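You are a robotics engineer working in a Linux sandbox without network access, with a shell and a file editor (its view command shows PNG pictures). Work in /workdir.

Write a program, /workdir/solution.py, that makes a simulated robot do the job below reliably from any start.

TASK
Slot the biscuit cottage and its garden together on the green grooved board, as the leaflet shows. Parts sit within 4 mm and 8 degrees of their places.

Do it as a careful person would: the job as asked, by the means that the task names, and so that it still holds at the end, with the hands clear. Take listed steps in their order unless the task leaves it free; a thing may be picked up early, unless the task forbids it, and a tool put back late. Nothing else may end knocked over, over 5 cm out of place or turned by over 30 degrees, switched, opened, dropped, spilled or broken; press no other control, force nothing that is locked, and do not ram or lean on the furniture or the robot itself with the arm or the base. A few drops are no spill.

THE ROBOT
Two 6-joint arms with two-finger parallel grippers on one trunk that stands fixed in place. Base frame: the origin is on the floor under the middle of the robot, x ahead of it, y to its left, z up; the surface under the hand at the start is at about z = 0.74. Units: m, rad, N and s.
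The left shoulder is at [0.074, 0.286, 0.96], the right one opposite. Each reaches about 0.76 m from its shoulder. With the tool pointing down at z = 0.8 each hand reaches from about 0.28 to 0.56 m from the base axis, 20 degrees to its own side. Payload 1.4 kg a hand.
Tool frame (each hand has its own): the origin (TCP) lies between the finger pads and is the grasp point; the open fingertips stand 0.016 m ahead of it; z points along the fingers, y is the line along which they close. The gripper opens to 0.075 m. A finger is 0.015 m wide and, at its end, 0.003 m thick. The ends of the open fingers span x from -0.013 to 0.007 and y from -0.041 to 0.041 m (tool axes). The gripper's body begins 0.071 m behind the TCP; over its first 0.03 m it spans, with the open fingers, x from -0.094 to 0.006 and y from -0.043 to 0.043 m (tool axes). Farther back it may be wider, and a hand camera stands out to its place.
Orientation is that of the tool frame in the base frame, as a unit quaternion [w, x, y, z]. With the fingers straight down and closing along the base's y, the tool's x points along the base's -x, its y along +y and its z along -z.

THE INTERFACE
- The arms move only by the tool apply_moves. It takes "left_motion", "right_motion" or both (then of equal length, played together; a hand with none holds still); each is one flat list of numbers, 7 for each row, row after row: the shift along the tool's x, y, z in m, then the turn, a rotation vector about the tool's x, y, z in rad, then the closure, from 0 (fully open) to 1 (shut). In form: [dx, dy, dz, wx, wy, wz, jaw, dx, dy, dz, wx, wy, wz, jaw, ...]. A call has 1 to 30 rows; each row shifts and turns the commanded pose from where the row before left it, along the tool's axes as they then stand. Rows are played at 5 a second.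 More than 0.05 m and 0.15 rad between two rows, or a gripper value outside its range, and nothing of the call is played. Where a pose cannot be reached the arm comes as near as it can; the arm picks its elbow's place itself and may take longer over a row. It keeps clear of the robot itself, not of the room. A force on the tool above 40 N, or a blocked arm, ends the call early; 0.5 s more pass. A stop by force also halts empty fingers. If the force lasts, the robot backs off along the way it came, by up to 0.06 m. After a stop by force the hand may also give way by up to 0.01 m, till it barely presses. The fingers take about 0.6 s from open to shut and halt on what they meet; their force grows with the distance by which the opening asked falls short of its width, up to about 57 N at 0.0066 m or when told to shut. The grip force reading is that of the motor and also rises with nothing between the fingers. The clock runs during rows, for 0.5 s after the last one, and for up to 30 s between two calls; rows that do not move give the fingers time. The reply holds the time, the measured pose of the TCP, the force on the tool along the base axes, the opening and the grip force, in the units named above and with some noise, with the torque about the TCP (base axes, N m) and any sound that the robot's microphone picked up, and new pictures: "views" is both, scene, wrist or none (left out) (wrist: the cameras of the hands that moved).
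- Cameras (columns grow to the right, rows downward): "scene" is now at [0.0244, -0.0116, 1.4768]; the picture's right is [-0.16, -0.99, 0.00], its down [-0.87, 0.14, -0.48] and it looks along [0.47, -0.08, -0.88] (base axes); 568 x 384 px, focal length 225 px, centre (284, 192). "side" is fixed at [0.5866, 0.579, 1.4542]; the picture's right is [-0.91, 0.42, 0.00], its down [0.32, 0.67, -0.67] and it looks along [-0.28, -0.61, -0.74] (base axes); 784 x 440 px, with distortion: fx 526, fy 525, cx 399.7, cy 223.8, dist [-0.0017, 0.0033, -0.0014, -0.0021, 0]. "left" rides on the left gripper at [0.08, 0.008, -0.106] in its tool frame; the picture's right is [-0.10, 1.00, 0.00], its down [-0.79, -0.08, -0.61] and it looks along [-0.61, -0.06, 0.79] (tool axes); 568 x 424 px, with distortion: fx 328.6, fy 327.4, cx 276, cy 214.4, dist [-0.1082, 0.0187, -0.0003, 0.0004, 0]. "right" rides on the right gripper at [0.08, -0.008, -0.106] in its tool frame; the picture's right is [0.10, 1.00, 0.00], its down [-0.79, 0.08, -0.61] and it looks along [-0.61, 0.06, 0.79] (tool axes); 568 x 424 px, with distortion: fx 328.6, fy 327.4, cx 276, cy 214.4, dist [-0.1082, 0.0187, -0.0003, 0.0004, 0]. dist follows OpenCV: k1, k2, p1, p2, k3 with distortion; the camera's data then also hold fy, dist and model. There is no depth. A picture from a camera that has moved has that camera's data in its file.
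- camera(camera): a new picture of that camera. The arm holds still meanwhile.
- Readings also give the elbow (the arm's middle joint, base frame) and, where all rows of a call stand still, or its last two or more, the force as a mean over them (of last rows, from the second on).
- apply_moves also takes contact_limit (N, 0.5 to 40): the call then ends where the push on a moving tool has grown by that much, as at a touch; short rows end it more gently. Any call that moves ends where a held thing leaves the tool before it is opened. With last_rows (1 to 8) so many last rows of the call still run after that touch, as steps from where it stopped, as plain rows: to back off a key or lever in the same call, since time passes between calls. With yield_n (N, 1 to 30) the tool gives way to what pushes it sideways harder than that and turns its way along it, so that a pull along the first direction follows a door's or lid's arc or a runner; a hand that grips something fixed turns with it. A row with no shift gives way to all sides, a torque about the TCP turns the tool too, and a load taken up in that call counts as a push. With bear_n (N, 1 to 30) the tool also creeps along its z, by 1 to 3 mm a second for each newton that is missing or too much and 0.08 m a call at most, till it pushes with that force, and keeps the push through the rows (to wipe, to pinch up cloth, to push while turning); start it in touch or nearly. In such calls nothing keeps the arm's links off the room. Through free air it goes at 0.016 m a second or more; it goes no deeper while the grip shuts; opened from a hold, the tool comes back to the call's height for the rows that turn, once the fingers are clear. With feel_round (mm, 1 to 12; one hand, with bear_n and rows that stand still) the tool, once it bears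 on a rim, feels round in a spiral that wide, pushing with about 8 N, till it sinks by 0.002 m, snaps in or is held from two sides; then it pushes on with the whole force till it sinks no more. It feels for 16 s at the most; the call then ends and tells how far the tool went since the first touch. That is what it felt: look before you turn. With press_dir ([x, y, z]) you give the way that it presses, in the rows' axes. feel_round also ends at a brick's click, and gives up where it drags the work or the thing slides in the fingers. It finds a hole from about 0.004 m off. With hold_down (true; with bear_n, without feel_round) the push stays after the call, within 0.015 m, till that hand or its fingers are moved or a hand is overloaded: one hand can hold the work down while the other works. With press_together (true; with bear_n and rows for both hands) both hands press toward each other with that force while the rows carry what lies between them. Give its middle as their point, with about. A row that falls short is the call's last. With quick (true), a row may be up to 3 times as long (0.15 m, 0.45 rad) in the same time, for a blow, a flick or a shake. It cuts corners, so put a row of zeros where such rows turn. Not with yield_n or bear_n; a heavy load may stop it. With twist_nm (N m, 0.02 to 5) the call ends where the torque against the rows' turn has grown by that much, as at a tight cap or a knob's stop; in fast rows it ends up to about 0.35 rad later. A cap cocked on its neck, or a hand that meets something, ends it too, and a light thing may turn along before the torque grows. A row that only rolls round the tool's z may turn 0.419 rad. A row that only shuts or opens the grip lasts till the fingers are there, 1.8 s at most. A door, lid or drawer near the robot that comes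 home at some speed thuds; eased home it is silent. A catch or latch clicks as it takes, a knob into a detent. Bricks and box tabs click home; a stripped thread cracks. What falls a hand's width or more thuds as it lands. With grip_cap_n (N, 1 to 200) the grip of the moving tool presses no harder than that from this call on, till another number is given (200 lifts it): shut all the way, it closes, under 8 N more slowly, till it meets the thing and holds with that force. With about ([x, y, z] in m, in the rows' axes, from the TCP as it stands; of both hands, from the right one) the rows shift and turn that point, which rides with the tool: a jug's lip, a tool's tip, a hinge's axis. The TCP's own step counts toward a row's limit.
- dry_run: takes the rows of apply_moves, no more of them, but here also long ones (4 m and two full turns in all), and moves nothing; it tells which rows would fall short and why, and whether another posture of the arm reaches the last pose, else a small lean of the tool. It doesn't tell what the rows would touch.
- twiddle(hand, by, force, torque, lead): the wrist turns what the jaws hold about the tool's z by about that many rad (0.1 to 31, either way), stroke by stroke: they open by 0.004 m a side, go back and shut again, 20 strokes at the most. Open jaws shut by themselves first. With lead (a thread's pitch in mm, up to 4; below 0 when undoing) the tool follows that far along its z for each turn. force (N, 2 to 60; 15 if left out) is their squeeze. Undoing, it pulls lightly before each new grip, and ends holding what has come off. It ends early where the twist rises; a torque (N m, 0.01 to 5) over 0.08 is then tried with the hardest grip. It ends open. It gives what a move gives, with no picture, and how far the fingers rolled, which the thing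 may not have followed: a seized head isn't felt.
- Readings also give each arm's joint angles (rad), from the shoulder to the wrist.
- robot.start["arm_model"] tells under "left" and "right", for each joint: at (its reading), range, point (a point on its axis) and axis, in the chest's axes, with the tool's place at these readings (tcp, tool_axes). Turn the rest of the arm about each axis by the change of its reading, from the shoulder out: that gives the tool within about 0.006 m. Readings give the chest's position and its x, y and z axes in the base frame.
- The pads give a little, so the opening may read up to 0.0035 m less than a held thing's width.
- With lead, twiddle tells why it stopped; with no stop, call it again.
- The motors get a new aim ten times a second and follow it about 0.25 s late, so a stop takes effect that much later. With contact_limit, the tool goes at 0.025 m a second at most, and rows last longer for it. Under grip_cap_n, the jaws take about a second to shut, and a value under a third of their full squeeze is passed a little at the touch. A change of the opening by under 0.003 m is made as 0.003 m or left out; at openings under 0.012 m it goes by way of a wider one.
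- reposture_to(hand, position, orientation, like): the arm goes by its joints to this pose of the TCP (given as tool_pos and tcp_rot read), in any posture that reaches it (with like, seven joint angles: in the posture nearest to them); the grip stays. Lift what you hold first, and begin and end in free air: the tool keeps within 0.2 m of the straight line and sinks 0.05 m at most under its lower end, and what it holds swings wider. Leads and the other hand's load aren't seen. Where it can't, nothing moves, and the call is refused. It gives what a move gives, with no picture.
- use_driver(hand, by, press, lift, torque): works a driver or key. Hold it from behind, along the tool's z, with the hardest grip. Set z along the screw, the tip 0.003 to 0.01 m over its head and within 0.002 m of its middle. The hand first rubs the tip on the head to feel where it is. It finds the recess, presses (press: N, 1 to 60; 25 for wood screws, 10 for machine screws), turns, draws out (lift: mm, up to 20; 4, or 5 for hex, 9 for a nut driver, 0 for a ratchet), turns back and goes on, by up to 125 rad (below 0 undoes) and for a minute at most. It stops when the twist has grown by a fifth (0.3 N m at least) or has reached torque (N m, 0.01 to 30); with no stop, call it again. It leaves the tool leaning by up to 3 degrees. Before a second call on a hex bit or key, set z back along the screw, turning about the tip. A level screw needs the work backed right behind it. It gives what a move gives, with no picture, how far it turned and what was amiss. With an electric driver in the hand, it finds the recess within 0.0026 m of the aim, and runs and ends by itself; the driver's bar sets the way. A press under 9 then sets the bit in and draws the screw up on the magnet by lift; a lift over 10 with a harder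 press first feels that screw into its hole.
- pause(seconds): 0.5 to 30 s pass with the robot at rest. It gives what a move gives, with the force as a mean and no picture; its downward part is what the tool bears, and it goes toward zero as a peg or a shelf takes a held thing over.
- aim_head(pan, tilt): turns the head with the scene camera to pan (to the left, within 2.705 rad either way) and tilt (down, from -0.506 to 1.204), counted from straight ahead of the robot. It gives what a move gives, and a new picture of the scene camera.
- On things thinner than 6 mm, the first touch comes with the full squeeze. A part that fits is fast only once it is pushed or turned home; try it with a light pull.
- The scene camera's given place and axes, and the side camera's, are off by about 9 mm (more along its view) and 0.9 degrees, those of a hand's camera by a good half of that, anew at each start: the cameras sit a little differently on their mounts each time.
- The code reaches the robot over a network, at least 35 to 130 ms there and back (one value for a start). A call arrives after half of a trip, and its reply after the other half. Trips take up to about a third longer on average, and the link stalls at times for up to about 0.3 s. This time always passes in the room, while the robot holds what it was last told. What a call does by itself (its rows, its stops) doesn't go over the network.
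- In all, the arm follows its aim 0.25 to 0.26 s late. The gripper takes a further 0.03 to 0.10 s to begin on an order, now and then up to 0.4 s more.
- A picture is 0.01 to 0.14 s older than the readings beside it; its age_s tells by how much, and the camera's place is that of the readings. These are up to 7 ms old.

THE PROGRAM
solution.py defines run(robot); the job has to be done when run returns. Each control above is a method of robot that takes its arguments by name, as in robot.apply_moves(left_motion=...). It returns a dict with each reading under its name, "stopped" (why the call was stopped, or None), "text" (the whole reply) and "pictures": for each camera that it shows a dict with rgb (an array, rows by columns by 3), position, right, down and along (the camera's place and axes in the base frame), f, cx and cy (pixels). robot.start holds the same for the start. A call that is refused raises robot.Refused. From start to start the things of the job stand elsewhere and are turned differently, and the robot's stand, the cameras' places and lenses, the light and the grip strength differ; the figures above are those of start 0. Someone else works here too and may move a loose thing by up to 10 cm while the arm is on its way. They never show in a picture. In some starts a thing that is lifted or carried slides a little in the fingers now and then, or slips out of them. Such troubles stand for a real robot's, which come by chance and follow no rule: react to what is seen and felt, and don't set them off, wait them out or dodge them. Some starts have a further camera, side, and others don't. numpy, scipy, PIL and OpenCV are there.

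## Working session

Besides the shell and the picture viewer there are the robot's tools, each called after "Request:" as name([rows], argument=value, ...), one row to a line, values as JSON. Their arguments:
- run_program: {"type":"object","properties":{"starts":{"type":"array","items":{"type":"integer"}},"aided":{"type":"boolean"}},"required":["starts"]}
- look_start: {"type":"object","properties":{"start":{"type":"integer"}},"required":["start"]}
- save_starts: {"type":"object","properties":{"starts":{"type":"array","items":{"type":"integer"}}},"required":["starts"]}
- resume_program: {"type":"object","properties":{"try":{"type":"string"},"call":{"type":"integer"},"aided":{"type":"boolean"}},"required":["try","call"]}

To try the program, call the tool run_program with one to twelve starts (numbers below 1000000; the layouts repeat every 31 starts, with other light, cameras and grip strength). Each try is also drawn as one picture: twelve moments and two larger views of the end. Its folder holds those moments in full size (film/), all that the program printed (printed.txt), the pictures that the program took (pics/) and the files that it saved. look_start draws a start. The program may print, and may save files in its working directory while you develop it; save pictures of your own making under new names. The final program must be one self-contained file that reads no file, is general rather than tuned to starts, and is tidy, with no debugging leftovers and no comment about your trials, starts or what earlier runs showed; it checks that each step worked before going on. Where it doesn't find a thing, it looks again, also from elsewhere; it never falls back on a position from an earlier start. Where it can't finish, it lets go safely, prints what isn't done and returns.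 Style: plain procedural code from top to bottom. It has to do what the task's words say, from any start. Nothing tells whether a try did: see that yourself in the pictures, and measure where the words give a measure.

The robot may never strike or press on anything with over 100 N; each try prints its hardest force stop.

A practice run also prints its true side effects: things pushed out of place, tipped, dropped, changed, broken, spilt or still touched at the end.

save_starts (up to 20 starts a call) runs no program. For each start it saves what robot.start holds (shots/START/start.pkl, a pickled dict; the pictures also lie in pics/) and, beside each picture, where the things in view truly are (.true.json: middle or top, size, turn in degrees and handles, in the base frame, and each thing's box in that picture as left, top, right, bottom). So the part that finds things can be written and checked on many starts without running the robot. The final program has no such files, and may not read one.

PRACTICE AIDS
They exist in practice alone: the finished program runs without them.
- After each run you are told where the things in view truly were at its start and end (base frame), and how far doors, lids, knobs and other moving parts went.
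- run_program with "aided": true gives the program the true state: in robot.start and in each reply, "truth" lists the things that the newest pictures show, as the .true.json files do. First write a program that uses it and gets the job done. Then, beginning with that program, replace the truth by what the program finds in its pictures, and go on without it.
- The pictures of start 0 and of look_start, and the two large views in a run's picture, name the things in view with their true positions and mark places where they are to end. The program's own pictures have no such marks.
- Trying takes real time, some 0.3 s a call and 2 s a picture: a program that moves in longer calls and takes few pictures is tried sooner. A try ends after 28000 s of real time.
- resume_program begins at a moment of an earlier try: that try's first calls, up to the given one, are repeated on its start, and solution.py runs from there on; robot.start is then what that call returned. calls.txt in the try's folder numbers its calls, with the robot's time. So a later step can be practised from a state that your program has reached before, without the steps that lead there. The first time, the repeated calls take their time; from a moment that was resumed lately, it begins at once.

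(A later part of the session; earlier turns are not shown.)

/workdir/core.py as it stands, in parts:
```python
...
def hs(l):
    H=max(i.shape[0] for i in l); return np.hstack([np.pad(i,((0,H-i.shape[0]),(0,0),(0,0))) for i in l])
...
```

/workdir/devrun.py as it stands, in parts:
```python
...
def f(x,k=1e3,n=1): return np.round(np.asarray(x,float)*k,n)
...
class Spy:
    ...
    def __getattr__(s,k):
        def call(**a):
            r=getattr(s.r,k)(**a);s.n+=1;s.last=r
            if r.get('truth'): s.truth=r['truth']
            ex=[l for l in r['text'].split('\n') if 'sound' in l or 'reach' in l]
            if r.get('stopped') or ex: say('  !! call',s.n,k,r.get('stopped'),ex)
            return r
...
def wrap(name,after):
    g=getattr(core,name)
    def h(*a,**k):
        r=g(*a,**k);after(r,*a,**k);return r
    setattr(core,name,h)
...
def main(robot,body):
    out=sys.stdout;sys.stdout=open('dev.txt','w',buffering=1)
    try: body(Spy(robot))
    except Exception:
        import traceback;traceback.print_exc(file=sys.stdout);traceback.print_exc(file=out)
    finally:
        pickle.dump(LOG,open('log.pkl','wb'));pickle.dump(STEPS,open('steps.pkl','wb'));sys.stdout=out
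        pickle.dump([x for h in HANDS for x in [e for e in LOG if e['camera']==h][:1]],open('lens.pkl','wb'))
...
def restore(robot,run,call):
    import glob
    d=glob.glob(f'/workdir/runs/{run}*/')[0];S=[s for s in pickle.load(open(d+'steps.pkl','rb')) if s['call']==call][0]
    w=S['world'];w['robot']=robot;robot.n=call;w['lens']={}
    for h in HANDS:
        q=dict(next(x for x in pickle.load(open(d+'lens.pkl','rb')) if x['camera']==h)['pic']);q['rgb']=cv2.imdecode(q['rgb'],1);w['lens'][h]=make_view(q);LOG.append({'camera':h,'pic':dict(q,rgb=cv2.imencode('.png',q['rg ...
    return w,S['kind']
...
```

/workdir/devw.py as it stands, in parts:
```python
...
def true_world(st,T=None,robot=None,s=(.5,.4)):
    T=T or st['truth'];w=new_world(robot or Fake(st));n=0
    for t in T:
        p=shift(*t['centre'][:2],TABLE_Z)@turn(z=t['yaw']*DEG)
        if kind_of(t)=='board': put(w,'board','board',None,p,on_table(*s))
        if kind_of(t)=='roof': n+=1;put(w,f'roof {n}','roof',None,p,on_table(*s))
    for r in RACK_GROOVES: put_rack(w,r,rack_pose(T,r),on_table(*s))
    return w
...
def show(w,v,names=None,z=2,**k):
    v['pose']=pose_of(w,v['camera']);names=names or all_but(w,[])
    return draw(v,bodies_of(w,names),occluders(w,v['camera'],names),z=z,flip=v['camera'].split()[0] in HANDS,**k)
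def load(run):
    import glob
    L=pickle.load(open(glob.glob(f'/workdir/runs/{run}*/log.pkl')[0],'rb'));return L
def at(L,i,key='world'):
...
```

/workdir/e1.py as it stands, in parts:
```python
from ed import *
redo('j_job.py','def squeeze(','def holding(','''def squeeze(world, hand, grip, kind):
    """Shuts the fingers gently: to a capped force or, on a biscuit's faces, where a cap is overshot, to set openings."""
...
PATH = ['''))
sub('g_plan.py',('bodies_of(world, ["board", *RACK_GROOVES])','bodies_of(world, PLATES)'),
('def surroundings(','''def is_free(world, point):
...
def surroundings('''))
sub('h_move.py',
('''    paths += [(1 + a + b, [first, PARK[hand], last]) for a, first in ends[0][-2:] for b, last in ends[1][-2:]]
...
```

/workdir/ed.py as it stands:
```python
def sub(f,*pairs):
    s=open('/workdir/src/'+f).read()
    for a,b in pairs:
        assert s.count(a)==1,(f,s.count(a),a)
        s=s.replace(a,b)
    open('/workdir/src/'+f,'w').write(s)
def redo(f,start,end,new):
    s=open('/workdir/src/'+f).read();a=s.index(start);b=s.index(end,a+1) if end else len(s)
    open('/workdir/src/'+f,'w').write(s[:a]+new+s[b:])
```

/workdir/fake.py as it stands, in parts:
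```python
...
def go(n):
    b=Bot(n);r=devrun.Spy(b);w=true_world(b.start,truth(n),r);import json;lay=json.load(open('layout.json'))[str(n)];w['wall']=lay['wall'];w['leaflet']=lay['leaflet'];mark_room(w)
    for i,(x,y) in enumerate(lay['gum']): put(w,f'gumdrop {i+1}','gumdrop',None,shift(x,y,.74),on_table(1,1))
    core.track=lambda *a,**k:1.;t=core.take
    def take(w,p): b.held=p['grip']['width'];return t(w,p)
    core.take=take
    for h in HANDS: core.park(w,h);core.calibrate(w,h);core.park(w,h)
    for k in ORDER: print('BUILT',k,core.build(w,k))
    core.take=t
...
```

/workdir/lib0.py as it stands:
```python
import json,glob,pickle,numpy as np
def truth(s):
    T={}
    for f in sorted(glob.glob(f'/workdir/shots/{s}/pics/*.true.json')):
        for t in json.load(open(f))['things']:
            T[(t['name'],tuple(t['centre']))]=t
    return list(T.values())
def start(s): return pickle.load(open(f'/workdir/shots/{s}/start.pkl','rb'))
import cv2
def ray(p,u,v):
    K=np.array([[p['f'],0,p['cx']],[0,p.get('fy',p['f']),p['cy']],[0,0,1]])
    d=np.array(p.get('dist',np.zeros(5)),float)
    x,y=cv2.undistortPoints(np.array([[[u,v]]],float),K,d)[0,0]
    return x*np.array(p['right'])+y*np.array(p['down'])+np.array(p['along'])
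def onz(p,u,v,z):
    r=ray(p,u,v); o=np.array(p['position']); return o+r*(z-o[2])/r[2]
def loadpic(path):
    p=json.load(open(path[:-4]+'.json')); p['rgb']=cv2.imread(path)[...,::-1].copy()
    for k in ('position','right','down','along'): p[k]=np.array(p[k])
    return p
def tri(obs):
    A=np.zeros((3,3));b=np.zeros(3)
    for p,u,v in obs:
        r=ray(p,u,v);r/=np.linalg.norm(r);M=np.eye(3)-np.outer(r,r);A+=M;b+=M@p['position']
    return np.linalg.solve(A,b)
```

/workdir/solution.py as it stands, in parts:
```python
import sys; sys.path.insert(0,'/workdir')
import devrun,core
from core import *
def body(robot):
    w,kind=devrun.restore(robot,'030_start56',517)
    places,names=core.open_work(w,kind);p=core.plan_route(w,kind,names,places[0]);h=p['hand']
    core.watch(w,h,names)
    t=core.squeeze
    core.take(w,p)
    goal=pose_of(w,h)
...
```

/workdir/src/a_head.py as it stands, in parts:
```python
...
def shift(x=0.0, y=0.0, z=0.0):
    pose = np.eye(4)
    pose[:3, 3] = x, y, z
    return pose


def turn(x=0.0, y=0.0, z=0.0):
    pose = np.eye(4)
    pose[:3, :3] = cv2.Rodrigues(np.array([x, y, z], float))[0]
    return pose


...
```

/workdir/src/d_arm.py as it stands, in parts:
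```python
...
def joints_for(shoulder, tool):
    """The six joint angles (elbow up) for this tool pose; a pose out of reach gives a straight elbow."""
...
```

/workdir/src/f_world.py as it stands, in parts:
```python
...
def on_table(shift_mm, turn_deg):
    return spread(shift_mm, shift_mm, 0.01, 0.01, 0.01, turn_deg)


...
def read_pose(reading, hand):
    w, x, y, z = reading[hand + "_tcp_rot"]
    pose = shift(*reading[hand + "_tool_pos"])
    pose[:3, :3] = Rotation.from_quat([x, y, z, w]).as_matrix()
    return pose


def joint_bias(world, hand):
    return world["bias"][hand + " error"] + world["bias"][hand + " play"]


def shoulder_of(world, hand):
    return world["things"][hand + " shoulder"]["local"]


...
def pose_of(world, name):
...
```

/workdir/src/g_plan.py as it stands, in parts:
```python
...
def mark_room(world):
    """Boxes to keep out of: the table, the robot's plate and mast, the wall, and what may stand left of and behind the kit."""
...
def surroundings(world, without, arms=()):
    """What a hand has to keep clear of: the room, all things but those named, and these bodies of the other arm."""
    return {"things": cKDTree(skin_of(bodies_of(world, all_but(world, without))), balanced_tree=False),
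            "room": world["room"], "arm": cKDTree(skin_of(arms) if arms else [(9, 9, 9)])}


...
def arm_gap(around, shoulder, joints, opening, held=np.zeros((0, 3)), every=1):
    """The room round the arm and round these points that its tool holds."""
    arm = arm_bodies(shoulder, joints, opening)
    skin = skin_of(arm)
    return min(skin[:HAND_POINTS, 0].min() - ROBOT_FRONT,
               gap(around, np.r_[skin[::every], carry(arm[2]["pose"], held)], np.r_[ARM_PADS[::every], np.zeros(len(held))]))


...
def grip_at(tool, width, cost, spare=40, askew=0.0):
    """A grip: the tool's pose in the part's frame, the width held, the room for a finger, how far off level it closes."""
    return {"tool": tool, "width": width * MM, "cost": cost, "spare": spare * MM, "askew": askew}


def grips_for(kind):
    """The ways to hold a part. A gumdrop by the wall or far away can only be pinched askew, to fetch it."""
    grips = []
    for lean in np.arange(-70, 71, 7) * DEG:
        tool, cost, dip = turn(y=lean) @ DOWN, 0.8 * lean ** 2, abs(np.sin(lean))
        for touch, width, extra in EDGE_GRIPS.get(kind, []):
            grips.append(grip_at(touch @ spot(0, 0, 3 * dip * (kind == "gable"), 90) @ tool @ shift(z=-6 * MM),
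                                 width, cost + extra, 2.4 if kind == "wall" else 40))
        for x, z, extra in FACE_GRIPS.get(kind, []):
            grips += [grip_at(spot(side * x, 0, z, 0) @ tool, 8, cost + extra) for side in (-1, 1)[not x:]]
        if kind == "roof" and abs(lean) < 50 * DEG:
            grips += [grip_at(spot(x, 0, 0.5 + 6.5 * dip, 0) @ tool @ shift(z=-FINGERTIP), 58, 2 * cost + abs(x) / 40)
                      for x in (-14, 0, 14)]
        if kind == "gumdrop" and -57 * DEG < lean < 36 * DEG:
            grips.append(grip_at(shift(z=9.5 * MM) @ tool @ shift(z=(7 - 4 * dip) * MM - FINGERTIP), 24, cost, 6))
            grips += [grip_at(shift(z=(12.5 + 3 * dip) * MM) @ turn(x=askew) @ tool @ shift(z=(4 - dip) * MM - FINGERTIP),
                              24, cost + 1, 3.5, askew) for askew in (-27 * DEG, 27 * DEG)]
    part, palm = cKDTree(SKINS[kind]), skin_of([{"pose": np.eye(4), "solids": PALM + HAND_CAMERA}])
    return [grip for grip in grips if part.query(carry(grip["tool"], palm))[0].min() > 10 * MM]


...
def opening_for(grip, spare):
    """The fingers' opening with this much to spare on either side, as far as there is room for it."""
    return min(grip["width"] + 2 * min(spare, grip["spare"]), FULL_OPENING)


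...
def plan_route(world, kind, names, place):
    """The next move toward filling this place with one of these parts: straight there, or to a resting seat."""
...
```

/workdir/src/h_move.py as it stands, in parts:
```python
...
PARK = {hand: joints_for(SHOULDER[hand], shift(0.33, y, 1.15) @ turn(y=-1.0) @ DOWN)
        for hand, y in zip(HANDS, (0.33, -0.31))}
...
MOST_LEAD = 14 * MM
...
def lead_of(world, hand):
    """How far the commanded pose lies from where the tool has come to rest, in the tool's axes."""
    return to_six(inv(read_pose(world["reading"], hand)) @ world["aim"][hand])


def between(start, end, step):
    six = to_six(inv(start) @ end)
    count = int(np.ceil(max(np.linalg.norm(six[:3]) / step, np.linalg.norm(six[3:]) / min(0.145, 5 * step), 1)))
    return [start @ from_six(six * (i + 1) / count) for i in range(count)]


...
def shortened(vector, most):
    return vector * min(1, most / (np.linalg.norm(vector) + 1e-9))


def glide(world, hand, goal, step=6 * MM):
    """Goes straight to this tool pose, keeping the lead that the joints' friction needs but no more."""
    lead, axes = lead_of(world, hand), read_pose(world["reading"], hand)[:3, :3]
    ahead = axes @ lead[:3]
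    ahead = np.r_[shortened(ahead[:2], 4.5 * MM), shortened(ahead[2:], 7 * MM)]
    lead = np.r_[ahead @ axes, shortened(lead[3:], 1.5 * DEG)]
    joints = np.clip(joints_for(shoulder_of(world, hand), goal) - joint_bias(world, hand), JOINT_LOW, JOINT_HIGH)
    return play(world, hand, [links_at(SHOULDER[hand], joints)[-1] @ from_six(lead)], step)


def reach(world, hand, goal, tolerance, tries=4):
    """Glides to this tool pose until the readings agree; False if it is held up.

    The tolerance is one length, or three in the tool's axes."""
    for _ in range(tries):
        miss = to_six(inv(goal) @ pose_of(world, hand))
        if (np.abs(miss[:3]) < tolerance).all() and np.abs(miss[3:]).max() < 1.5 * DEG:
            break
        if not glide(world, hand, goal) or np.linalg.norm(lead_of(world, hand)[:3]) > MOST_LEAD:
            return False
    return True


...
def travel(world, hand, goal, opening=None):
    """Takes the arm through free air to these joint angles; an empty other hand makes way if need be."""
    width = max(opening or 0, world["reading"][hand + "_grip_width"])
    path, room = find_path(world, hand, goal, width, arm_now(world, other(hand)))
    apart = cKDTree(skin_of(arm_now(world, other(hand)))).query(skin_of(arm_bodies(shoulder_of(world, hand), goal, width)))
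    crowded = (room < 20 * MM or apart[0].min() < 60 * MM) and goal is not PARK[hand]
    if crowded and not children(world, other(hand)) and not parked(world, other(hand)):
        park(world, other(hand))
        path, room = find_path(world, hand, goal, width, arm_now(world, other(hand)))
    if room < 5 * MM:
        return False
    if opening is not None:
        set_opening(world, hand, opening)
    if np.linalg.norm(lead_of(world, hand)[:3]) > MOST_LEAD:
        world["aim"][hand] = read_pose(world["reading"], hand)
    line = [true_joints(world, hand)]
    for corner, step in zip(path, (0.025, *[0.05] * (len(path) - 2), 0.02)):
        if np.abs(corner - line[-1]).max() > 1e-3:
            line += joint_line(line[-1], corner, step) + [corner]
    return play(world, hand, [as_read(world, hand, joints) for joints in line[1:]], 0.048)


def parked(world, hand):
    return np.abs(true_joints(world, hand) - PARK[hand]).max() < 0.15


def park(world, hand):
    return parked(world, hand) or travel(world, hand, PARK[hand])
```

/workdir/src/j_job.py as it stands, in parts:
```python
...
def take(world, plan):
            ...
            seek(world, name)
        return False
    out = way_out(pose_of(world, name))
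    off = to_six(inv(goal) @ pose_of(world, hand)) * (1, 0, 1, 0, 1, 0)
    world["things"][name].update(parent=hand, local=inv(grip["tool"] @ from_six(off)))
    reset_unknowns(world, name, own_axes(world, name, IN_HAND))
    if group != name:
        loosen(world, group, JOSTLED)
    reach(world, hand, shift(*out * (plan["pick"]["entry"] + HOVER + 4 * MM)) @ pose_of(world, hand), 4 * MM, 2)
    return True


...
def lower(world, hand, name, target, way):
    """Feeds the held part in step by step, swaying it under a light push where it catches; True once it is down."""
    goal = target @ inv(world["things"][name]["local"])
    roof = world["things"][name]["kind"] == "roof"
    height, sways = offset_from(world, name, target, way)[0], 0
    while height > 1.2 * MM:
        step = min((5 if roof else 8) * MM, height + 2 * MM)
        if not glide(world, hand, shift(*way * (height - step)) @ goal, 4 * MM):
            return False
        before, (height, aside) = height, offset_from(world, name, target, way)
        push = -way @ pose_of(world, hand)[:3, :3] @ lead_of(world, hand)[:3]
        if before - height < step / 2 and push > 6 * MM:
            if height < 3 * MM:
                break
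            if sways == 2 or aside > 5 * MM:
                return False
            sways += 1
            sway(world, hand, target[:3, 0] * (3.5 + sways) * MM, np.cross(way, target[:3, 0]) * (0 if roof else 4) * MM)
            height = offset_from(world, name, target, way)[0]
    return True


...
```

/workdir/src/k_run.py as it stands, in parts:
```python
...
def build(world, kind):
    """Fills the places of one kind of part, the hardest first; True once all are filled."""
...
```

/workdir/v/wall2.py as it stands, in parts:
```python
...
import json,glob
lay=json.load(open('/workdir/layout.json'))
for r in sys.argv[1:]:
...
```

```bash
cd /workdir && cut -c1-150 runs/032_start56/dev.txt
```

```text
  18   travel right True [ 0.433 -0.4    0.842] lead [0.5 3.4 0.1] [-0.2  0.  -0. ] call 519
  18   watch right True dist 254.0
  18 TAKE gumdrop 2 right edge+0 at [-0.  5. 22.] tilt 0 cost 2.6 to None [ 260. -240.] call 519
  22   travel left True [0.314 0.333 1.154] lead [2.3 2.6 0.1] [0.1 0.2 0.3] call 520
  28   travel right True [ 0.514 -0.436  0.804] lead [ 3.7 -1.4  4.1] [-0.2  0.2  0. ] call 522
  29    pic 2 right gumdrop 2 0.97 rel 2.2 own [0.3 0.1 0. ] [-0.  0.  0.] 
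  30    reach True [0.4 0.6 2.9] [ 0.2  0.4 -0.2] call 524
  31    reach True [-0.1  0.4  2.3] [-0.1 -0.2 -0. ] call 526
  33    reach True [0.3 0.2 0.5] [-0.2  0.2 -0.2] call 528
  35    squeezed 25.4 2.9
  37   !! call 531 apply_moves stopped in row 5 (right hand): the held thing left the tool; the commanded pose is now the measured one []
  37    reach False [1.5 2.5 4. ] [ 0.2  0.6 -0.3] call 531
  37  took True 0.0 2.6 call 531
0 1102.6 0.0 2.6
1 1106.3 0.0 3.1
2 1110.0 0.0 3.0
3 1113.7 0.0 2.7
4 1117.4 0.0 3.6
5 1121.2 0.0 2.9
6 1124.8 0.0 3.1
7 1128.5 0.0 3.0
8 1132.2 0.0 3.2
9 1135.9 0.0 2.5
10 1139.6 0.0 2.9
11 1143.3 0.0 2.8
```

```bash
cd /workdir && python3 - <<'EOF'
from devw import *
L=load('032');w,v=at(L,2,'after');a=show(w,v,['gumdrop 2'],z=1)
b=cv2.imread(sorted(glob.glob('runs/032_start56/pics/*right.png'))[-1])[::-1,::-1]
w,v=at(L,2,'after')
cv2.imwrite('v/a.png',cv2.resize(hs([a,b]),None,fx=1.4,fy=1.4))
EOF
```

```text
(no output)
```

View /workdir/v/a.png

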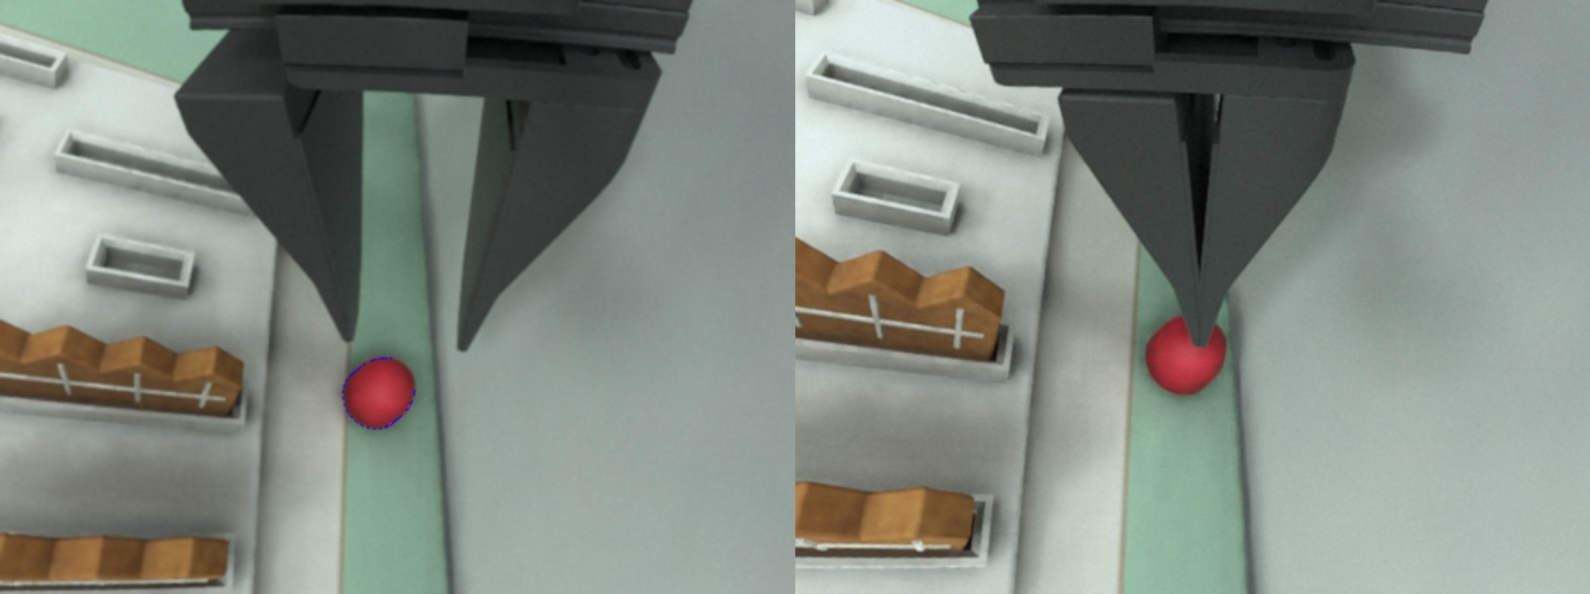

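```bash
cd /workdir && python3 - <<'EOF'
from ed import *
sub('g_plan.py',('''            grips += [grip_at(shift(z=(12.5 + 3 * dip) * MM) @ turn(x=askew) @ tool @ shift(z=(4 - dip) * MM - FINGERTIP),
                              24, cost + 1, 3.5, askew) for askew in (-27 * DEG, 27 * DEG)]
''','''            for askew in np.array([-17, -9, 9, 17]) * DEG:
                height = 18.5 * abs(np.sin(askew)) + (4 - dip) * np.cos(lean) + 6.5 * dip
                grips.append(grip_at(shift(z=height * MM) @ turn(x=askew) @ tool @ shift(z=(4 - dip) * MM - FINGERTIP),
                                     24, cost + 14 * askew ** 2, 3.5, askew))
'''))
EOF
cat > v/gp.py <<'EOF'
import sys;sys.path.insert(0,'/workdir')
from devw import *
import json,time
from multiprocessing import Pool
def one(s):
    st=start(s);w=true_world(st,truth(s));lay=json.load(open('/workdir/layout.json'))[str(s)];w['wall']=lay['wall'];w['leaflet']=lay['leaflet'];mark_room(w);rng=np.random.default_rng(s+int(sys.argv[1])*100)
    for h in HANDS: w['bias'][h+' error']=rng.normal(0,.025,6)
    for kind in ORDER[:7]:
        for n,pl in zip([n for n,t in w['things'].items() if t['kind']==kind],PLACES[kind]): put(w,n,kind,'board',pl,GROOVE_PLAY)
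    out=[]
    for i,(x,y) in enumerate(lay['gum']): put(w,f'gumdrop {i+1}','gumdrop',None,shift(x,max(y,lay['wall']+.019),.74),on_table(1,1))
    for i in (1,2):
        t=time.time();n=f'gumdrop {i}';g=pose_of(w,n)[:3,3];p=plan_route(w,'gumdrop',[n],PLACES['gumdrop'][0]);o='(%.2f,%.0f) '%(g[0],(g[1]-lay['wall'])*1e3)
        if p:
            T=p['grip']['tool'];sh=shoulder_of(w,p['hand']);room=min(arm_gap(surroundings(w,[n]),sh,joints_for(sh,t_),opening_for(p['grip'],.008)) for t_ in p['pick']['tools'])
            o+='%s lean %.0f askew %.0f room %.1f cost %.1f %s'%(p['hand'],np.degrees(np.arctan2(T[2,0],-T[2,2])),p['grip']['askew']/DEG,room*1e3,p['cost'],p['place']['parent'])
        else: o+='****'
        if not p or p['cost']>1.5: out.append(o+' %ds'%(time.time()-t))
    return '%d '%s+' | '.join(out)
for l in Pool(2).imap(one,list(map(int,sys.argv[2:]))): print(l,flush=True)
EOF
OMP_NUM_THREADS=1 python3 v/gp.py 0 2 3 10 11 12 13 20 21 22 25 26 28 29 30
```

```text
2 
3 
10 
11 (0.47,20) right lean 14 askew -17 room 2.8 cost 4.1 None 19s
12 
13 
20 
21 (0.38,19) right lean 28 askew -9 room 1.7 cost 4.0 None 13s
22 (0.35,41) **** 13s
25 (0.53,33) right lean -7 askew -17 room 8.3 cost 2.7 None 15s
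26 (0.47,23) right lean 14 askew -17 room 4.6 cost 3.3 None 15s
28 
29 (0.77,180) **** 10s
30 
```

```bash
cd /workdir && cat > v/gp2.py <<'EOF'
import sys;sys.path.insert(0,'/workdir')
from devw import *
import glob
for r in sys.argv[1:]:
    S=pickle.load(open(glob.glob(f'/workdir/runs/{r}*/steps.pkl')[0],'rb'));w=S[0]['world']
    print(r,'wall',round(w['wall'],3),'shoulder',shoulder_of(w,'right')[:3,3].round(4),[pose_of(w,f'gumdrop {i}')[:2,3].round(4) for i in (1,2)],joint_bias(w,'right').round(3))
EOF
python3 v/gp2.py 030_start60 030_start56 030_start9 030_start39; grep -n "gumdrop" runs/030_start60/dev.txt | cut -c1-140
```

```text
030_start60 wall -0.443 shoulder [ 0.0684 -0.297   0.9615] [array([ 0.3473, -0.2583]), array([ 0.7526, -0.2519])] [ 0.014 -0.004  0.02   0.023 -0.035 -0.049]
030_start56 wall -0.481 shoulder [ 0.078  -0.3012  0.9585] [array([ 0.3449, -0.4257]), array([ 0.5077, -0.4525])] [0.018 0.    0.018 0.047 0.02  0.084]
030_start9 wall -0.454 shoulder [ 0.0608 -0.3056  0.961 ] [array([ 0.3489, -0.2147]), array([ 0.3198, -0.3354])] [ 0.007 -0.001  0.014  0.011 -0.029  0.023]
030_start39 wall -0.536 shoulder [ 0.0742 -0.2958  0.9598] [array([ 0.3335, -0.4359]), array([ 0.3138, -0.2795])] [-0.011 -0.     0.012  0.057  0.024  0.041]
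14:  39    sight gumdrop 1 [(0.95, 351.0, -257.0), (0.93, 753.0, -251.0)]
15:  39    pic 0 scene gumdrop 1 None rel 0.0 own [0. 0. 0.] [0. 0. 0.] 
16:  40    sight gumdrop 2 [(0.93, 753.0, -251.0), (0.34, 198.0, 231.0)]
17:  40    pic 0 scene gumdrop 2 None rel 0.0 own [0. 0. 0.] [0. 0. 0.] 
55: 115    pic 15 right gumdrop 1 0.84 rel 4.0 own [-3.5 -1.4  0. ] [ 0.  -0.   8.7] 
58: 120    pic 16 right gumdrop 2 1.0 rel 5.1 own [-0.4 -0.9  0. ] [0. 0. 0.] 
65: 120    gumdrop 1 [ 347.3 -258.3  740. ] [ 0.  -0.   8.6]
66: 120    gumdrop 2 [ 752.6 -251.9  740. ] [0. 0. 0.]
306: 783 END t 809.1 cpu 60 open {'pointed tree': 1, 'gable': 2, 'roof': 2, 'toadstool': 1, 'frog': 1, 'gumdrop': 2, 'gate': 1, 'fence': 4}
313:Not done: 2 x gumdrop not in place.
```

```bash
cd /workdir && grep -h '!!' runs/030_*/dev.txt | cut -c1-420; grep -E "travel|TAKE|!!|reach False" runs/030_start39/dev.txt | awk '/gable/{f=1} f' | cut -c1-120 | head -40
```

```text
1134   !! call 530 apply_moves stopped in row 18 (right hand): the held thing left the tool; the commanded pose is now the measured one []
 904   !! call 456 apply_moves stopped in row 2 (right hand): the held thing left the tool; the commanded pose is now the measured one []
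 497 TAKE gable 3 right edge-49 at [ 25.  -5. 103.] tilt 0 cost 0.6 to board [-45.   1.] call 245
 501   travel left True [0.333 0.336 1.15 ] lead [-0.5  1.6 -2.5] [-0.3  0.  -0.2] call 246
 504   travel right True [0.604 0.111 0.869] lead [ 3.4 -6.4  2.2] [0.2 0.2 0.2] call 247
 520    reach False [ 4.1 -6.   0.9] [ 1.   0.5 -0.3] call 259
 525   travel right True [ 0.489 -0.108  0.925] lead [ 2.4 -3.6  0.3] [ 0.7  0.5 -0.5] call 260
 530   travel left True [0.452 0.012 0.923] lead [1.7 1.7 2.4] [-0.5  0.3 -0.4] call 261
 556 TAKE gable 4 right edge-63 at [ 24.  -5. 103.] tilt 0 cost 1.1 to board [-45.  70.] call 278
 560   travel left True [0.331 0.335 1.149] lead [-0.3  1.6 -0.8] [-0.   0.   0.3] call 279
 563   travel right True [0.635 0.107 0.879] lead [ 13.2 -10.8   1.5] [ 1.3  0.9 -0.6] call 280
 566    reach False [-10.   11.8  -6.5] [-0.8 -0.9  0.7] call 283
 573   travel right True [0.609 0.1   0.874] lead [ -0.9 -20.6   8.2] [ 2.3 -0.2 -0.3] call 286
 575 TAKE gable 4 left edge-35 at [-25.  -3. 104.] tilt 0 cost 0.6 to board [-45.  70.] call 287
 578   travel right True [ 0.346 -0.307  1.148] lead [-1.5  1.5 -2.9] [-0.2 -0.5 -0. ] call 288
 581   travel left True [0.66  0.159 0.89 ] lead [ 0.5 -2.6 -1. ] [0.5 0.2 0. ] call 289
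 587    reach False [-10.5  -7.7  -5.4] [ 0.7 -1.9  1. ] call 295
 596   travel left True [0.594 0.13  0.847] lead [-0.1 -3.   0.3] [0.2 0.1 0.7] call 299
 597 TAKE gable 4 left edge-56 at [-24.  -5. 103.] tilt 0 cost 1.4 to board [-45.  70.] call 300
 601   travel left True [0.655 0.157 0.894] lead [3.5 2.5 0.8] [-0.1  0.5 -0.3] call 302
 614   travel left True [ 0.557 -0.057  0.917] lead [-2.1 -4.2 -0.3] [ 0.5 -0.6 -0.3] call 311
 619   travel right True [ 0.504 -0.159  0.908] lead [ 0.8  4.4 -0.1] [-0.3  0.1 -0.2] call 312
 649 TAKE roof 2 right edge-28 at [-7.  0. 17.] tilt 0 cost 0.5 to board [-10.  36.] call 333
 653   travel left True [0.333 0.333 1.15 ] lead [ 0.2  4.1 -2.1] [0.3 0.5 0.2] call 334
 657   travel right True [0.376 0.171 0.785] lead [-1.8 -0.4  0.8] [ 0.3  0.4 -0.4] call 335
 675   travel right True [ 0.519 -0.149  0.853] lead [-4.3  5.9 -2. ] [-0.7 -0.5 -0.1] call 347
 682   travel left True [ 0.466 -0.069  0.97 ] lead [ 0.2  1.1 -1.9] [-0.1  0.   0.6] call 349
 705    reach False [ 4.1 -4.8  4.4] [0.1 0.4 0.2] call 366
 713   travel left True [ 0.411 -0.122  0.976] lead [0.8 2.7 0.1] [-0.2  0.3 -0. ] call 368
 727    reach False [ 5.8 -5.5  7.1] [0.6 0.9 0.7] call 380
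 735   travel left True [ 0.447 -0.067  0.964] lead [ 1.1  1.9 -4.8] [-0.4 -0.   0.2] call 382
 747    reach False [ 7.9 -6.9  6.2] [0.6 1.3 0.7] call 394
 752   travel left True [0.332 0.334 1.151] lead [-0.   3.2 -0.3] [ 0.3  0.5 -0.2] call 395
 754   travel right True [ 0.519 -0.143  0.865] lead [ 5.7 -4.7  5.6] [0.4 0.9 0.3] call 396
 758   travel left True [ 0.474 -0.043  0.9  ] lead [ 2.8 -2.1 -2.2] [0.5 0.2 0.3] call 397
 793   travel left True [ 0.432 -0.053  0.943] lead [-0.1 -2.6 -4.3] [-0.1  0.2 -0.1] call 409
 816 TAKE roof 1 left edge-14 at [-4.  0. 17.] tilt 0 cost 0.1 to board [-80.  36.] call 427
 820   travel left True [0.461 0.134 0.787] lead [ 2.5 -0.4  0.2] [0.6 0.  0.1] call 429
 832   travel right True [ 0.342 -0.309  1.156] lead [4.3 3.1 5.8] [ 0.3  1.6 -0.4] call 438
 838   travel left True [ 0.528 -0.025  0.857] lead [3.7 1.  0.9] [ 0.1  0.6 -0.1] call 439
 841   travel right True [ 0.487 -0.126  0.908] lead [1.9 6.8 3.7] [-1.5  0.2  0.2] call 440
 864 TAKE toadstool 6 right edge-42 at [-0. -4. 29.] tilt 0 cost 0.4 to board [-85. -52.] call 457
```

```bash
cd /workdir && python3 - <<'EOF'
from ed import *
sub('h_move.py',('''    if np.linalg.norm(lead_of(world, hand)[:3]) > MOST_LEAD:
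        world["aim"][hand] = read_pose(world["reading"], hand)
    line =''','''    line ='''),
('''    return parked(world, hand) or travel(world, hand, PARK[hand])
''','''    """Draws an arm back. There it touches nothing, so a long lead means that the command has drifted."""
    arrived = parked(world, hand) or travel(world, hand, PARK[hand])
    if arrived and np.linalg.norm(lead_of(world, hand)[:3]) > 9 * MM:
        world["aim"][hand] = read_pose(world["reading"], hand)
    return arrived
'''))
s=open('devrun.py').read()
s=s.replace("if 'sound' in l or 'reach' in l]","if 'sound' in l or 'reach' in l or 'leant' in l or 'clear of' in l]")
s+='''
PLAYS=open('plays.txt','w',buffering=1) if 'runs' not in __import__('os').listdir('.') else None
def _play(r,w,h,*a,**k):
    if PLAYS:
        R=w['reading'];T=read_pose(R,h);L=core.lead_of(w,h)
        print(w['robot'].n,h[0],'t',R['t'],'pos',f(T[:3,3]),'lead',f(T[:3,:3]@L[:3]),f(T[:3,:3]@L[3:],1/DEG),'dq',f(joints_for(SHOULDER[h],w['aim'][h])-w['joints'][h],n=0),'q',f(w['joints'][h],1,2),'F',R.get(h+'_force'),f(R[h+'_grip_width']),R[h+'_gripper_force'],file=PLAYS)
wrap('play',_play)
'''
open('devrun.py','w').write(s)
EOF
cat > res.py <<'EOF'
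import sys
open('/workdir/solution.py','w').write(f'''import sys; sys.path.insert(0,'/workdir')
import devrun,core
from core import *
def body(robot):
    w,kind=devrun.restore(robot,'{sys.argv[1]}',{sys.argv[2]})
    for k in ORDER[ORDER.index(kind):][:{sys.argv[3]}]:
        if not core.build(w,k): break
def run(robot): devrun.main(robot,body)
''')
EOF
python3 res.py 030_start39 245 1
```

```text
(no output)
```

Request:
resume_program(try="030_start39", call=245, aided=true)

```text
start 39: the program ran to its end; ended at 509 s after 0 calls; force stops 0; side effects: none; picture: runs/033_start39/film.png
truly, at the start (base frame, m): grooved board middle [0.489, -0.138, 0.747], turned -90.0 degrees; wall biscuit middle [0.582, 0.132, 0.778], turned -92.0 degrees; wall biscuit middle [0.54, 0.133, 0.778], turned -92.0 degrees; gable biscuit middle [0.666, 0.129, 0.807], turned -92.0 degrees; gable biscuit middle [0.624, 0.131, 0.807], turned -92.0 degrees; cleft tree biscuit middle [0.609, -0.449, 0.784], turned -92.0 degrees; pointed tree biscuit middle [0.657, -0.358, 0.793], turned -92.0 degrees; frog biscuit middle [0.612, -0.357, 0.775], turned -92.0 degrees; toadstool biscuit middle [0.564, -0.447, 0.772], turned -92.0 degrees; fence biscuit middle [0.519, -0.446, 0.767], turned -92.0 degrees; fence biscuit middle [0.522, -0.354, 0.767], turned -92.0 degrees; fence biscuit middle [0.474, -0.444, 0.767], turned -92.0 degrees; fence biscuit middle [0.478, -0.352, 0.767], turned -92.0 degrees; gate biscuit middle [0.567, -0.355, 0.771], turned -92.0 degrees; roof biscuit middle [0.463, 0.124, 0.744], turned -92.0 degrees; roof biscuit middle [0.379, 0.171, 0.744], turned -85.0 degrees
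truly, at the end (base frame, m): grooved board middle [0.491, -0.136, 0.747], turned -91.0 degrees; wall biscuit middle [0.527, -0.056, 0.775], turned 179.0 degrees; wall biscuit middle [0.526, -0.128, 0.775], turned 179.0 degrees; gable biscuit middle [0.664, 0.13, 0.807], turned -92.0 degrees; gable biscuit middle [0.622, 0.131, 0.807], turned -92.0 degrees; cleft tree biscuit middle [0.545, -0.219, 0.781], turned -91.0 degrees; pointed tree biscuit middle [0.545, -0.219, 0.79], turned 0.0 degrees; frog biscuit middle [0.612, -0.357, 0.775], turned -92.0 degrees; toadstool biscuit middle [0.564, -0.447, 0.772], turned -92.0 degrees; fence biscuit middle [0.519, -0.446, 0.767], turned -92.0 degrees; fence biscuit middle [0.522, -0.354, 0.767], turned -92.0 degrees; fence biscuit middle [0.474, -0.444, 0.767], turned -92.0 degrees; fence biscuit middle [0.478, -0.352, 0.767], turned -92.0 degrees; gate biscuit middle [0.567, -0.355, 0.771], turned -92.0 degrees; roof biscuit middle [0.463, 0.124, 0.744], turned -92.0 degrees; roof biscuit middle [0.379, 0.171, 0.744], turned -85.0 degrees
```

```bash
cd /workdir && grep -v " pic " runs/033_start39/dev.txt | cut -c1-150 | head -50; sed 's/  */ /g;s/\[ /[/g;s/ \]/]/g' runs/033_start39/plays.txt | head -45
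```

```text
(no output)
```

```bash
cd /workdir && python3 res.py 030_start39 245 2; cat > pl.sh <<'EOF'
#!/bin/bash
# pl.sh RUN first last
awk -v a=$2 -v b=$3 '$1>=a && $1<=b' /workdir/runs/$1*/plays.txt | sed 's/  */ /g;s/\[ /[/g;s/ \]/]/g;s/, / /g'
EOF
chmod +x pl.sh
```

```text
(no output)
```

Request:
resume_program(try="030_start39", call=245, aided=true)

```text
start 39: the program ran to its end; ended at 622 s after 69 calls; force stops 0; side effects: none; picture: runs/034_start39/film.png
truly, at the start (base frame, m): grooved board middle [0.489, -0.138, 0.747], turned -90.0 degrees; wall biscuit middle [0.582, 0.132, 0.778], turned -92.0 degrees; wall biscuit middle [0.54, 0.133, 0.778], turned -92.0 degrees; gable biscuit middle [0.666, 0.129, 0.807], turned -92.0 degrees; gable biscuit middle [0.624, 0.131, 0.807], turned -92.0 degrees; cleft tree biscuit middle [0.609, -0.449, 0.784], turned -92.0 degrees; pointed tree biscuit middle [0.657, -0.358, 0.793], turned -92.0 degrees; frog biscuit middle [0.612, -0.357, 0.775], turned -92.0 degrees; toadstool biscuit middle [0.564, -0.447, 0.772], turned -92.0 degrees; fence biscuit middle [0.519, -0.446, 0.767], turned -92.0 degrees; fence biscuit middle [0.522, -0.354, 0.767], turned -92.0 degrees; fence biscuit middle [0.474, -0.444, 0.767], turned -92.0 degrees; fence biscuit middle [0.478, -0.352, 0.767], turned -92.0 degrees; gate biscuit middle [0.567, -0.355, 0.771], turned -92.0 degrees; roof biscuit middle [0.463, 0.124, 0.744], turned -92.0 degrees; roof biscuit middle [0.379, 0.171, 0.744], turned -85.0 degrees
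truly, at the end (base frame, m): grooved board middle [0.491, -0.136, 0.747], turned -91.0 degrees; wall biscuit middle [0.527, -0.056, 0.775], turned 179.0 degrees; wall biscuit middle [0.525, -0.128, 0.775], turned 179.0 degrees; gable biscuit middle [0.561, -0.092, 0.804], turned -92.0 degrees; gable biscuit middle [0.491, -0.091, 0.804], turned -91.0 degrees; cleft tree biscuit middle [0.545, -0.219, 0.781], turned -91.0 degrees; pointed tree biscuit middle [0.545, -0.219, 0.79], turned 0.0 degrees; frog biscuit middle [0.612, -0.357, 0.775], turned -92.0 degrees; toadstool biscuit middle [0.564, -0.447, 0.772], turned -92.0 degrees; fence biscuit middle [0.519, -0.446, 0.767], turned -92.0 degrees; fence biscuit middle [0.522, -0.354, 0.767], turned -92.0 degrees; fence biscuit middle [0.474, -0.444, 0.767], turned -92.0 degrees; fence biscuit middle [0.478, -0.352, 0.767], turned -92.0 degrees; gate biscuit middle [0.567, -0.355, 0.771], turned -92.0 degrees; roof biscuit middle [0.463, 0.124, 0.744], turned -92.0 degrees; roof biscuit middle [0.379, 0.171, 0.744], turned -85.0 degrees
```

```bash
cd /workdir && grep -v " pic " runs/034_start39/dev.txt | cut -c1-150 | head -50; ./pl.sh 034 245 260
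```

```text
   0 TAKE gable 3 right edge-49 at [ 25.  -5. 103.] tilt 0 cost 0.6 to board [-45.   1.] call 245
   3   travel left True [0.333 0.336 1.151] lead [ 0.8  1.5 -1.9] [-0.2  0.2 -0.3] call 246
   7   travel right True [0.604 0.111 0.869] lead [ 3.5 -6.   2.3] [0.2 0.1 0.1] call 247
  10    reach True [ 0.8  0.3 -0. ] [-0.2 -0.1 -0. ] call 250
  12    reach True [-2.2  0.5 -0.9] [0.2 0.  0. ] call 252
  16    reach True [-0.4  0.2  1. ] [-0.1  0.3 -0.1] call 255
  20    squeezed 60.1 11.9
  24    reach True [ 4.  -4.2  1.5] [ 0.7  0.5 -0.3] call 259
  24  took True 0.0601 11.9 call 259
  31   travel right True [ 0.485 -0.108  0.919] lead [-3.2 -0.6 -0.3] [-0.5 -0.5  0.1] call 260
  37   travel left True [0.449 0.011 0.917] lead [1.9 2.4 2.3] [-0.4  0.4 -0.7] call 261
  37   watch left True dist 274.0
  41   line True 74.6/4.8/-2 66.1/0.4/-2
  58   lower True 66.1/0.4/-2 57.5/2.0/-3 51.7/1.9/-1 43.9/1.2/-0 36.3/2.3/-0 28.7/1.0/0 19.8/0.6/-1 13.8/1.2/1 4.6/0.8/0 -0.1/2.1/2
  64    reach True [0.1 0.8 2. ] [ 0.  -0.1  0.2] call 277
  65  set True gable 3 misfit [0.5 0.4] pre -0.0/1.5/0 call 278 t 564.8
  65 TAKE gable 4 right edge-63 at [ 24.  -5. 103.] tilt 0 cost 1.1 to board [-45.  70.] call 278
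  69   travel left True [0.332 0.335 1.148] lead [-1.3  2.1 -2.5] [-0.3 -0.1  0.5] call 279
  73   travel right True [0.631 0.109 0.866] lead [ 2.2 -4.3  0.9] [ 0.2 -0.1  0.1] call 280
  77    reach True [ 0.2  3.4 -1.9] [-0.2  0.1 -0. ] call 285
  79    reach True [-0.2  0.   0.5] [ 0.1  0.1 -0. ] call 287
  83    reach True [-0.3  1.1  1.1] [-0.4 -0.5 -0.2] call 290
  86    squeezed 60.1 11.4
  90    reach False [ 6.7 -5.6  0.6] [ 0.6  0.9 -0.5] call 294
  90  took True 0.0601 11.8 call 294
  96   travel right True [ 0.555 -0.107  0.917] lead [-4.4  0.2  1.6] [-0.4 -0.9 -0.1] call 295
 101   travel left True [0.519 0.004 0.942] lead [ 0.8 -1.6  0.2] [-0.1  0.3 -0.2] call 296
 101   watch left True dist 279.0
 105   line True 72.5/4.7/-3 68.3/1.1/-2 66.9/0.4/-2
 125   lower True 66.9/0.4/-2 60.0/1.6/-1 51.7/1.3/-2 43.1/1.0/-2 36.4/1.3/-1 28.7/1.2/-1 21.4/1.0/-0 14.8/1.1/1 6.3/0.5/1 0.7/1.5/3
 132    reach True [ 3.2 -2.4  0.8] [ 0.2  0.6 -0.1] call 313
 132  set True gable 4 misfit [0.6 1.5] pre 0.2/1.4/1 call 314 t 622.0
246 l t 514.1 pos [331.8 326.2 1153.3] lead [-2. 1.5 0.3] [-0.1 0.2 0.3] dq [10. -2. -4. 10. -5. 1.] q [0.19 -0.56 1.81 0.89 -0.19 0.12] F [1.2 -0.3 0.2] 74.6 0.2
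247 r t 520.3 pos [596.4 115.2 885.1] lead [-0.1 -2.7 -6.8] [-0. 0.2 -0.1] dq [-4. 4. 19. -19. 3. -0.] q [0.67 0.99 1.12 -0.03 -0.22 0.81] F [0.0 0.0 0.2] 74.8 0.0
249 r t 521.6 pos [592.5 111.1 870.9] lead [2.3 -2.4 5.7] [0.5 -0.7 -0.1] dq [-6. -12. 11. -14. 3. -2.] q [0.66 0.99 1.17 -0.06 -0.22 0.82] F [2.5 2.5 0.1] 74.8 0.2
250 r t 522.9 pos [593.7 111.4 880.2] lead [3. -2.8 7.9] [0.5 -0.6 -0.2] dq [-7. -14. 5. -5. 3. -2.] q [0.66 0.97 1.18 -0.07 -0.22 0.82] F [0.7 -0.5 -1.2] 74.8 0.1
251 r t 524.3 pos [604.1 117.6 884.2] lead [3. -5. -3.8] [-0.4 0.5 -0.2] dq [-10. 6. -5. 9. 5. -4.] q [0.66 1.01 1.1 -0.05 -0.21 0.82] F [-10.7 -8.4 1.0] 74.8 0.1
252 r t 525.7 pos [604.6 114.4 873.8] lead [1.6 -3.1 -5.7] [-0.3 0.3 -0.1] dq [-6. 9. 1. -3. 4. -2.] q [0.66 1.03 1.08 -0.02 -0.21 0.82] F [-9.8 -6.9 -0.1] 74.8 0.1
253 r t 526.9 pos [612.4 119.3 872.9] lead [-1.6 -4.7 -10.7] [-0.5 0.7 0.1] dq [-5. 2. 29. -17. 6. -4.] q [0.65 1.08 1. -0. -0.21 0.82] F [6.5 5.0 -0.1] 74.8 0.0
254 r t 528.0 pos [610.9 119.4 868.5] lead [-3.2 -6. -7.7] [-0.9 1.2 0.3] dq [-6. -8. 27. 6. 10. -6.] q [0.66 1.08 1.03 -0.03 -0.21 0.82] F [1.8 0.8 1.3] 74.7 0.0
255 r t 529.2 pos [610.3 118. 867.6] lead [-3.3 -4.3 -6.7] [-0.9 1.1 0.] dq [-3. -6. 20. 9. 2. -2.] q [0.65 1.08 1.02 -0.01 -0.2 0.81] F [-10.5 -7.7 1.2] 74.8 0.1
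256 r t 531.0 pos [609.4 120.2 869.1] lead [-2.4 -6.5 -8.2] [-0.8 1.2 0.1] dq [-7. -6. 26. 4. 7. -4.] q [0.66 1.08 1.01 -0. -0.21 0.81] F [-4.7 -2.9 1.3] 60.1 11.4
257 r t 532.0 pos [609.9 119.3 869.7] lead [-2.9 -5.6 -8.8] [-0.9 1.2 0.1] dq [-5. -4. 23. 6. 6. -3.] q [0.66 1.08 1.02 -0.01 -0.21 0.81] F [-1.1 -0.7 0.3] 60.1 11.9
258 r t 533.6 pos [605.9 116.4 873.5] lead [1.8 -1.2 11.2] [0.3 -0.6 0.1] dq [-4. -18. -2. 7. 4. -4.] q [0.66 1.06 0.99 0.07 -0.21 0.81] F [0.3 -0.8 -1.7] 60.1 11.5
259 r t 535.1 pos [608.4 118.1 885.9] lead [3. -0.2 12.9] [1. -1.3 0.1] dq [-4. -19. 8. -17. 6. -2.] q [0.66 1.05 0.98 0.07 -0.21 0.81] F [2.8 3.1 -0.6] 60.1 11.9
260 r t 541.0 pos [481.9 -108.2 934.] lead [1.7 -1.9 2.] [0.4 -0.6 0.] dq [-8. -2. 4. -14. 8. -2.] q [0.35 0.16 2.23 -0.29 0.06 0.63] F [-0.6 -0.1 0.1] 60.1 11.8
```

```bash
cd /workdir && python3 - <<'EOF'
from ed import *
sub('h_move.py',
('''def between(''','''def slackness(world, hand):
    """How many times farther than usual the tool trails its command, now that the arm is stretched so far."""
    return max(1.0, (np.linalg.norm((pose_of(world, hand) - SHOULDER[hand])[:2, 3]) / 0.46) ** 2)


def between('''),
('''    ahead = axes @ lead[:3]
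    ahead = np.r_[shortened(ahead[:2], 4.5 * MM), shortened(ahead[2:], 7 * MM)]
    lead = np.r_[ahead @ axes, shortened(lead[3:], 1.5 * DEG)]
''','''    ahead, slack = axes @ lead[:3], slackness(world, hand)
    ahead = np.r_[shortened(ahead[:2], 4.5 * MM * np.sqrt(slack)), shortened(ahead[2:], 7 * MM * slack)]
    lead = np.r_[ahead @ axes, shortened(lead[3:], 1.5 * DEG)]
'''),
('''        if not glide(world, hand, goal) or np.linalg.norm(lead_of(world, hand)[:3]) > MOST_LEAD:
''','''        if not glide(world, hand, goal) or np.linalg.norm(lead_of(world, hand)[:3]) > MOST_LEAD * slackness(world, hand):
'''))
sub('j_job.py',
('push > 6 * MM:','push > 6 * MM * slackness(world, hand):'),
('''+ HOVER + 4 * MM)) @ pose_of(world, hand), 4 * MM, 2)''','''+ HOVER + 4 * MM)) @ pose_of(world, hand), 4 * MM)'''))
EOF
cp sol_dev.py solution.py
```

```text
(no output)
```

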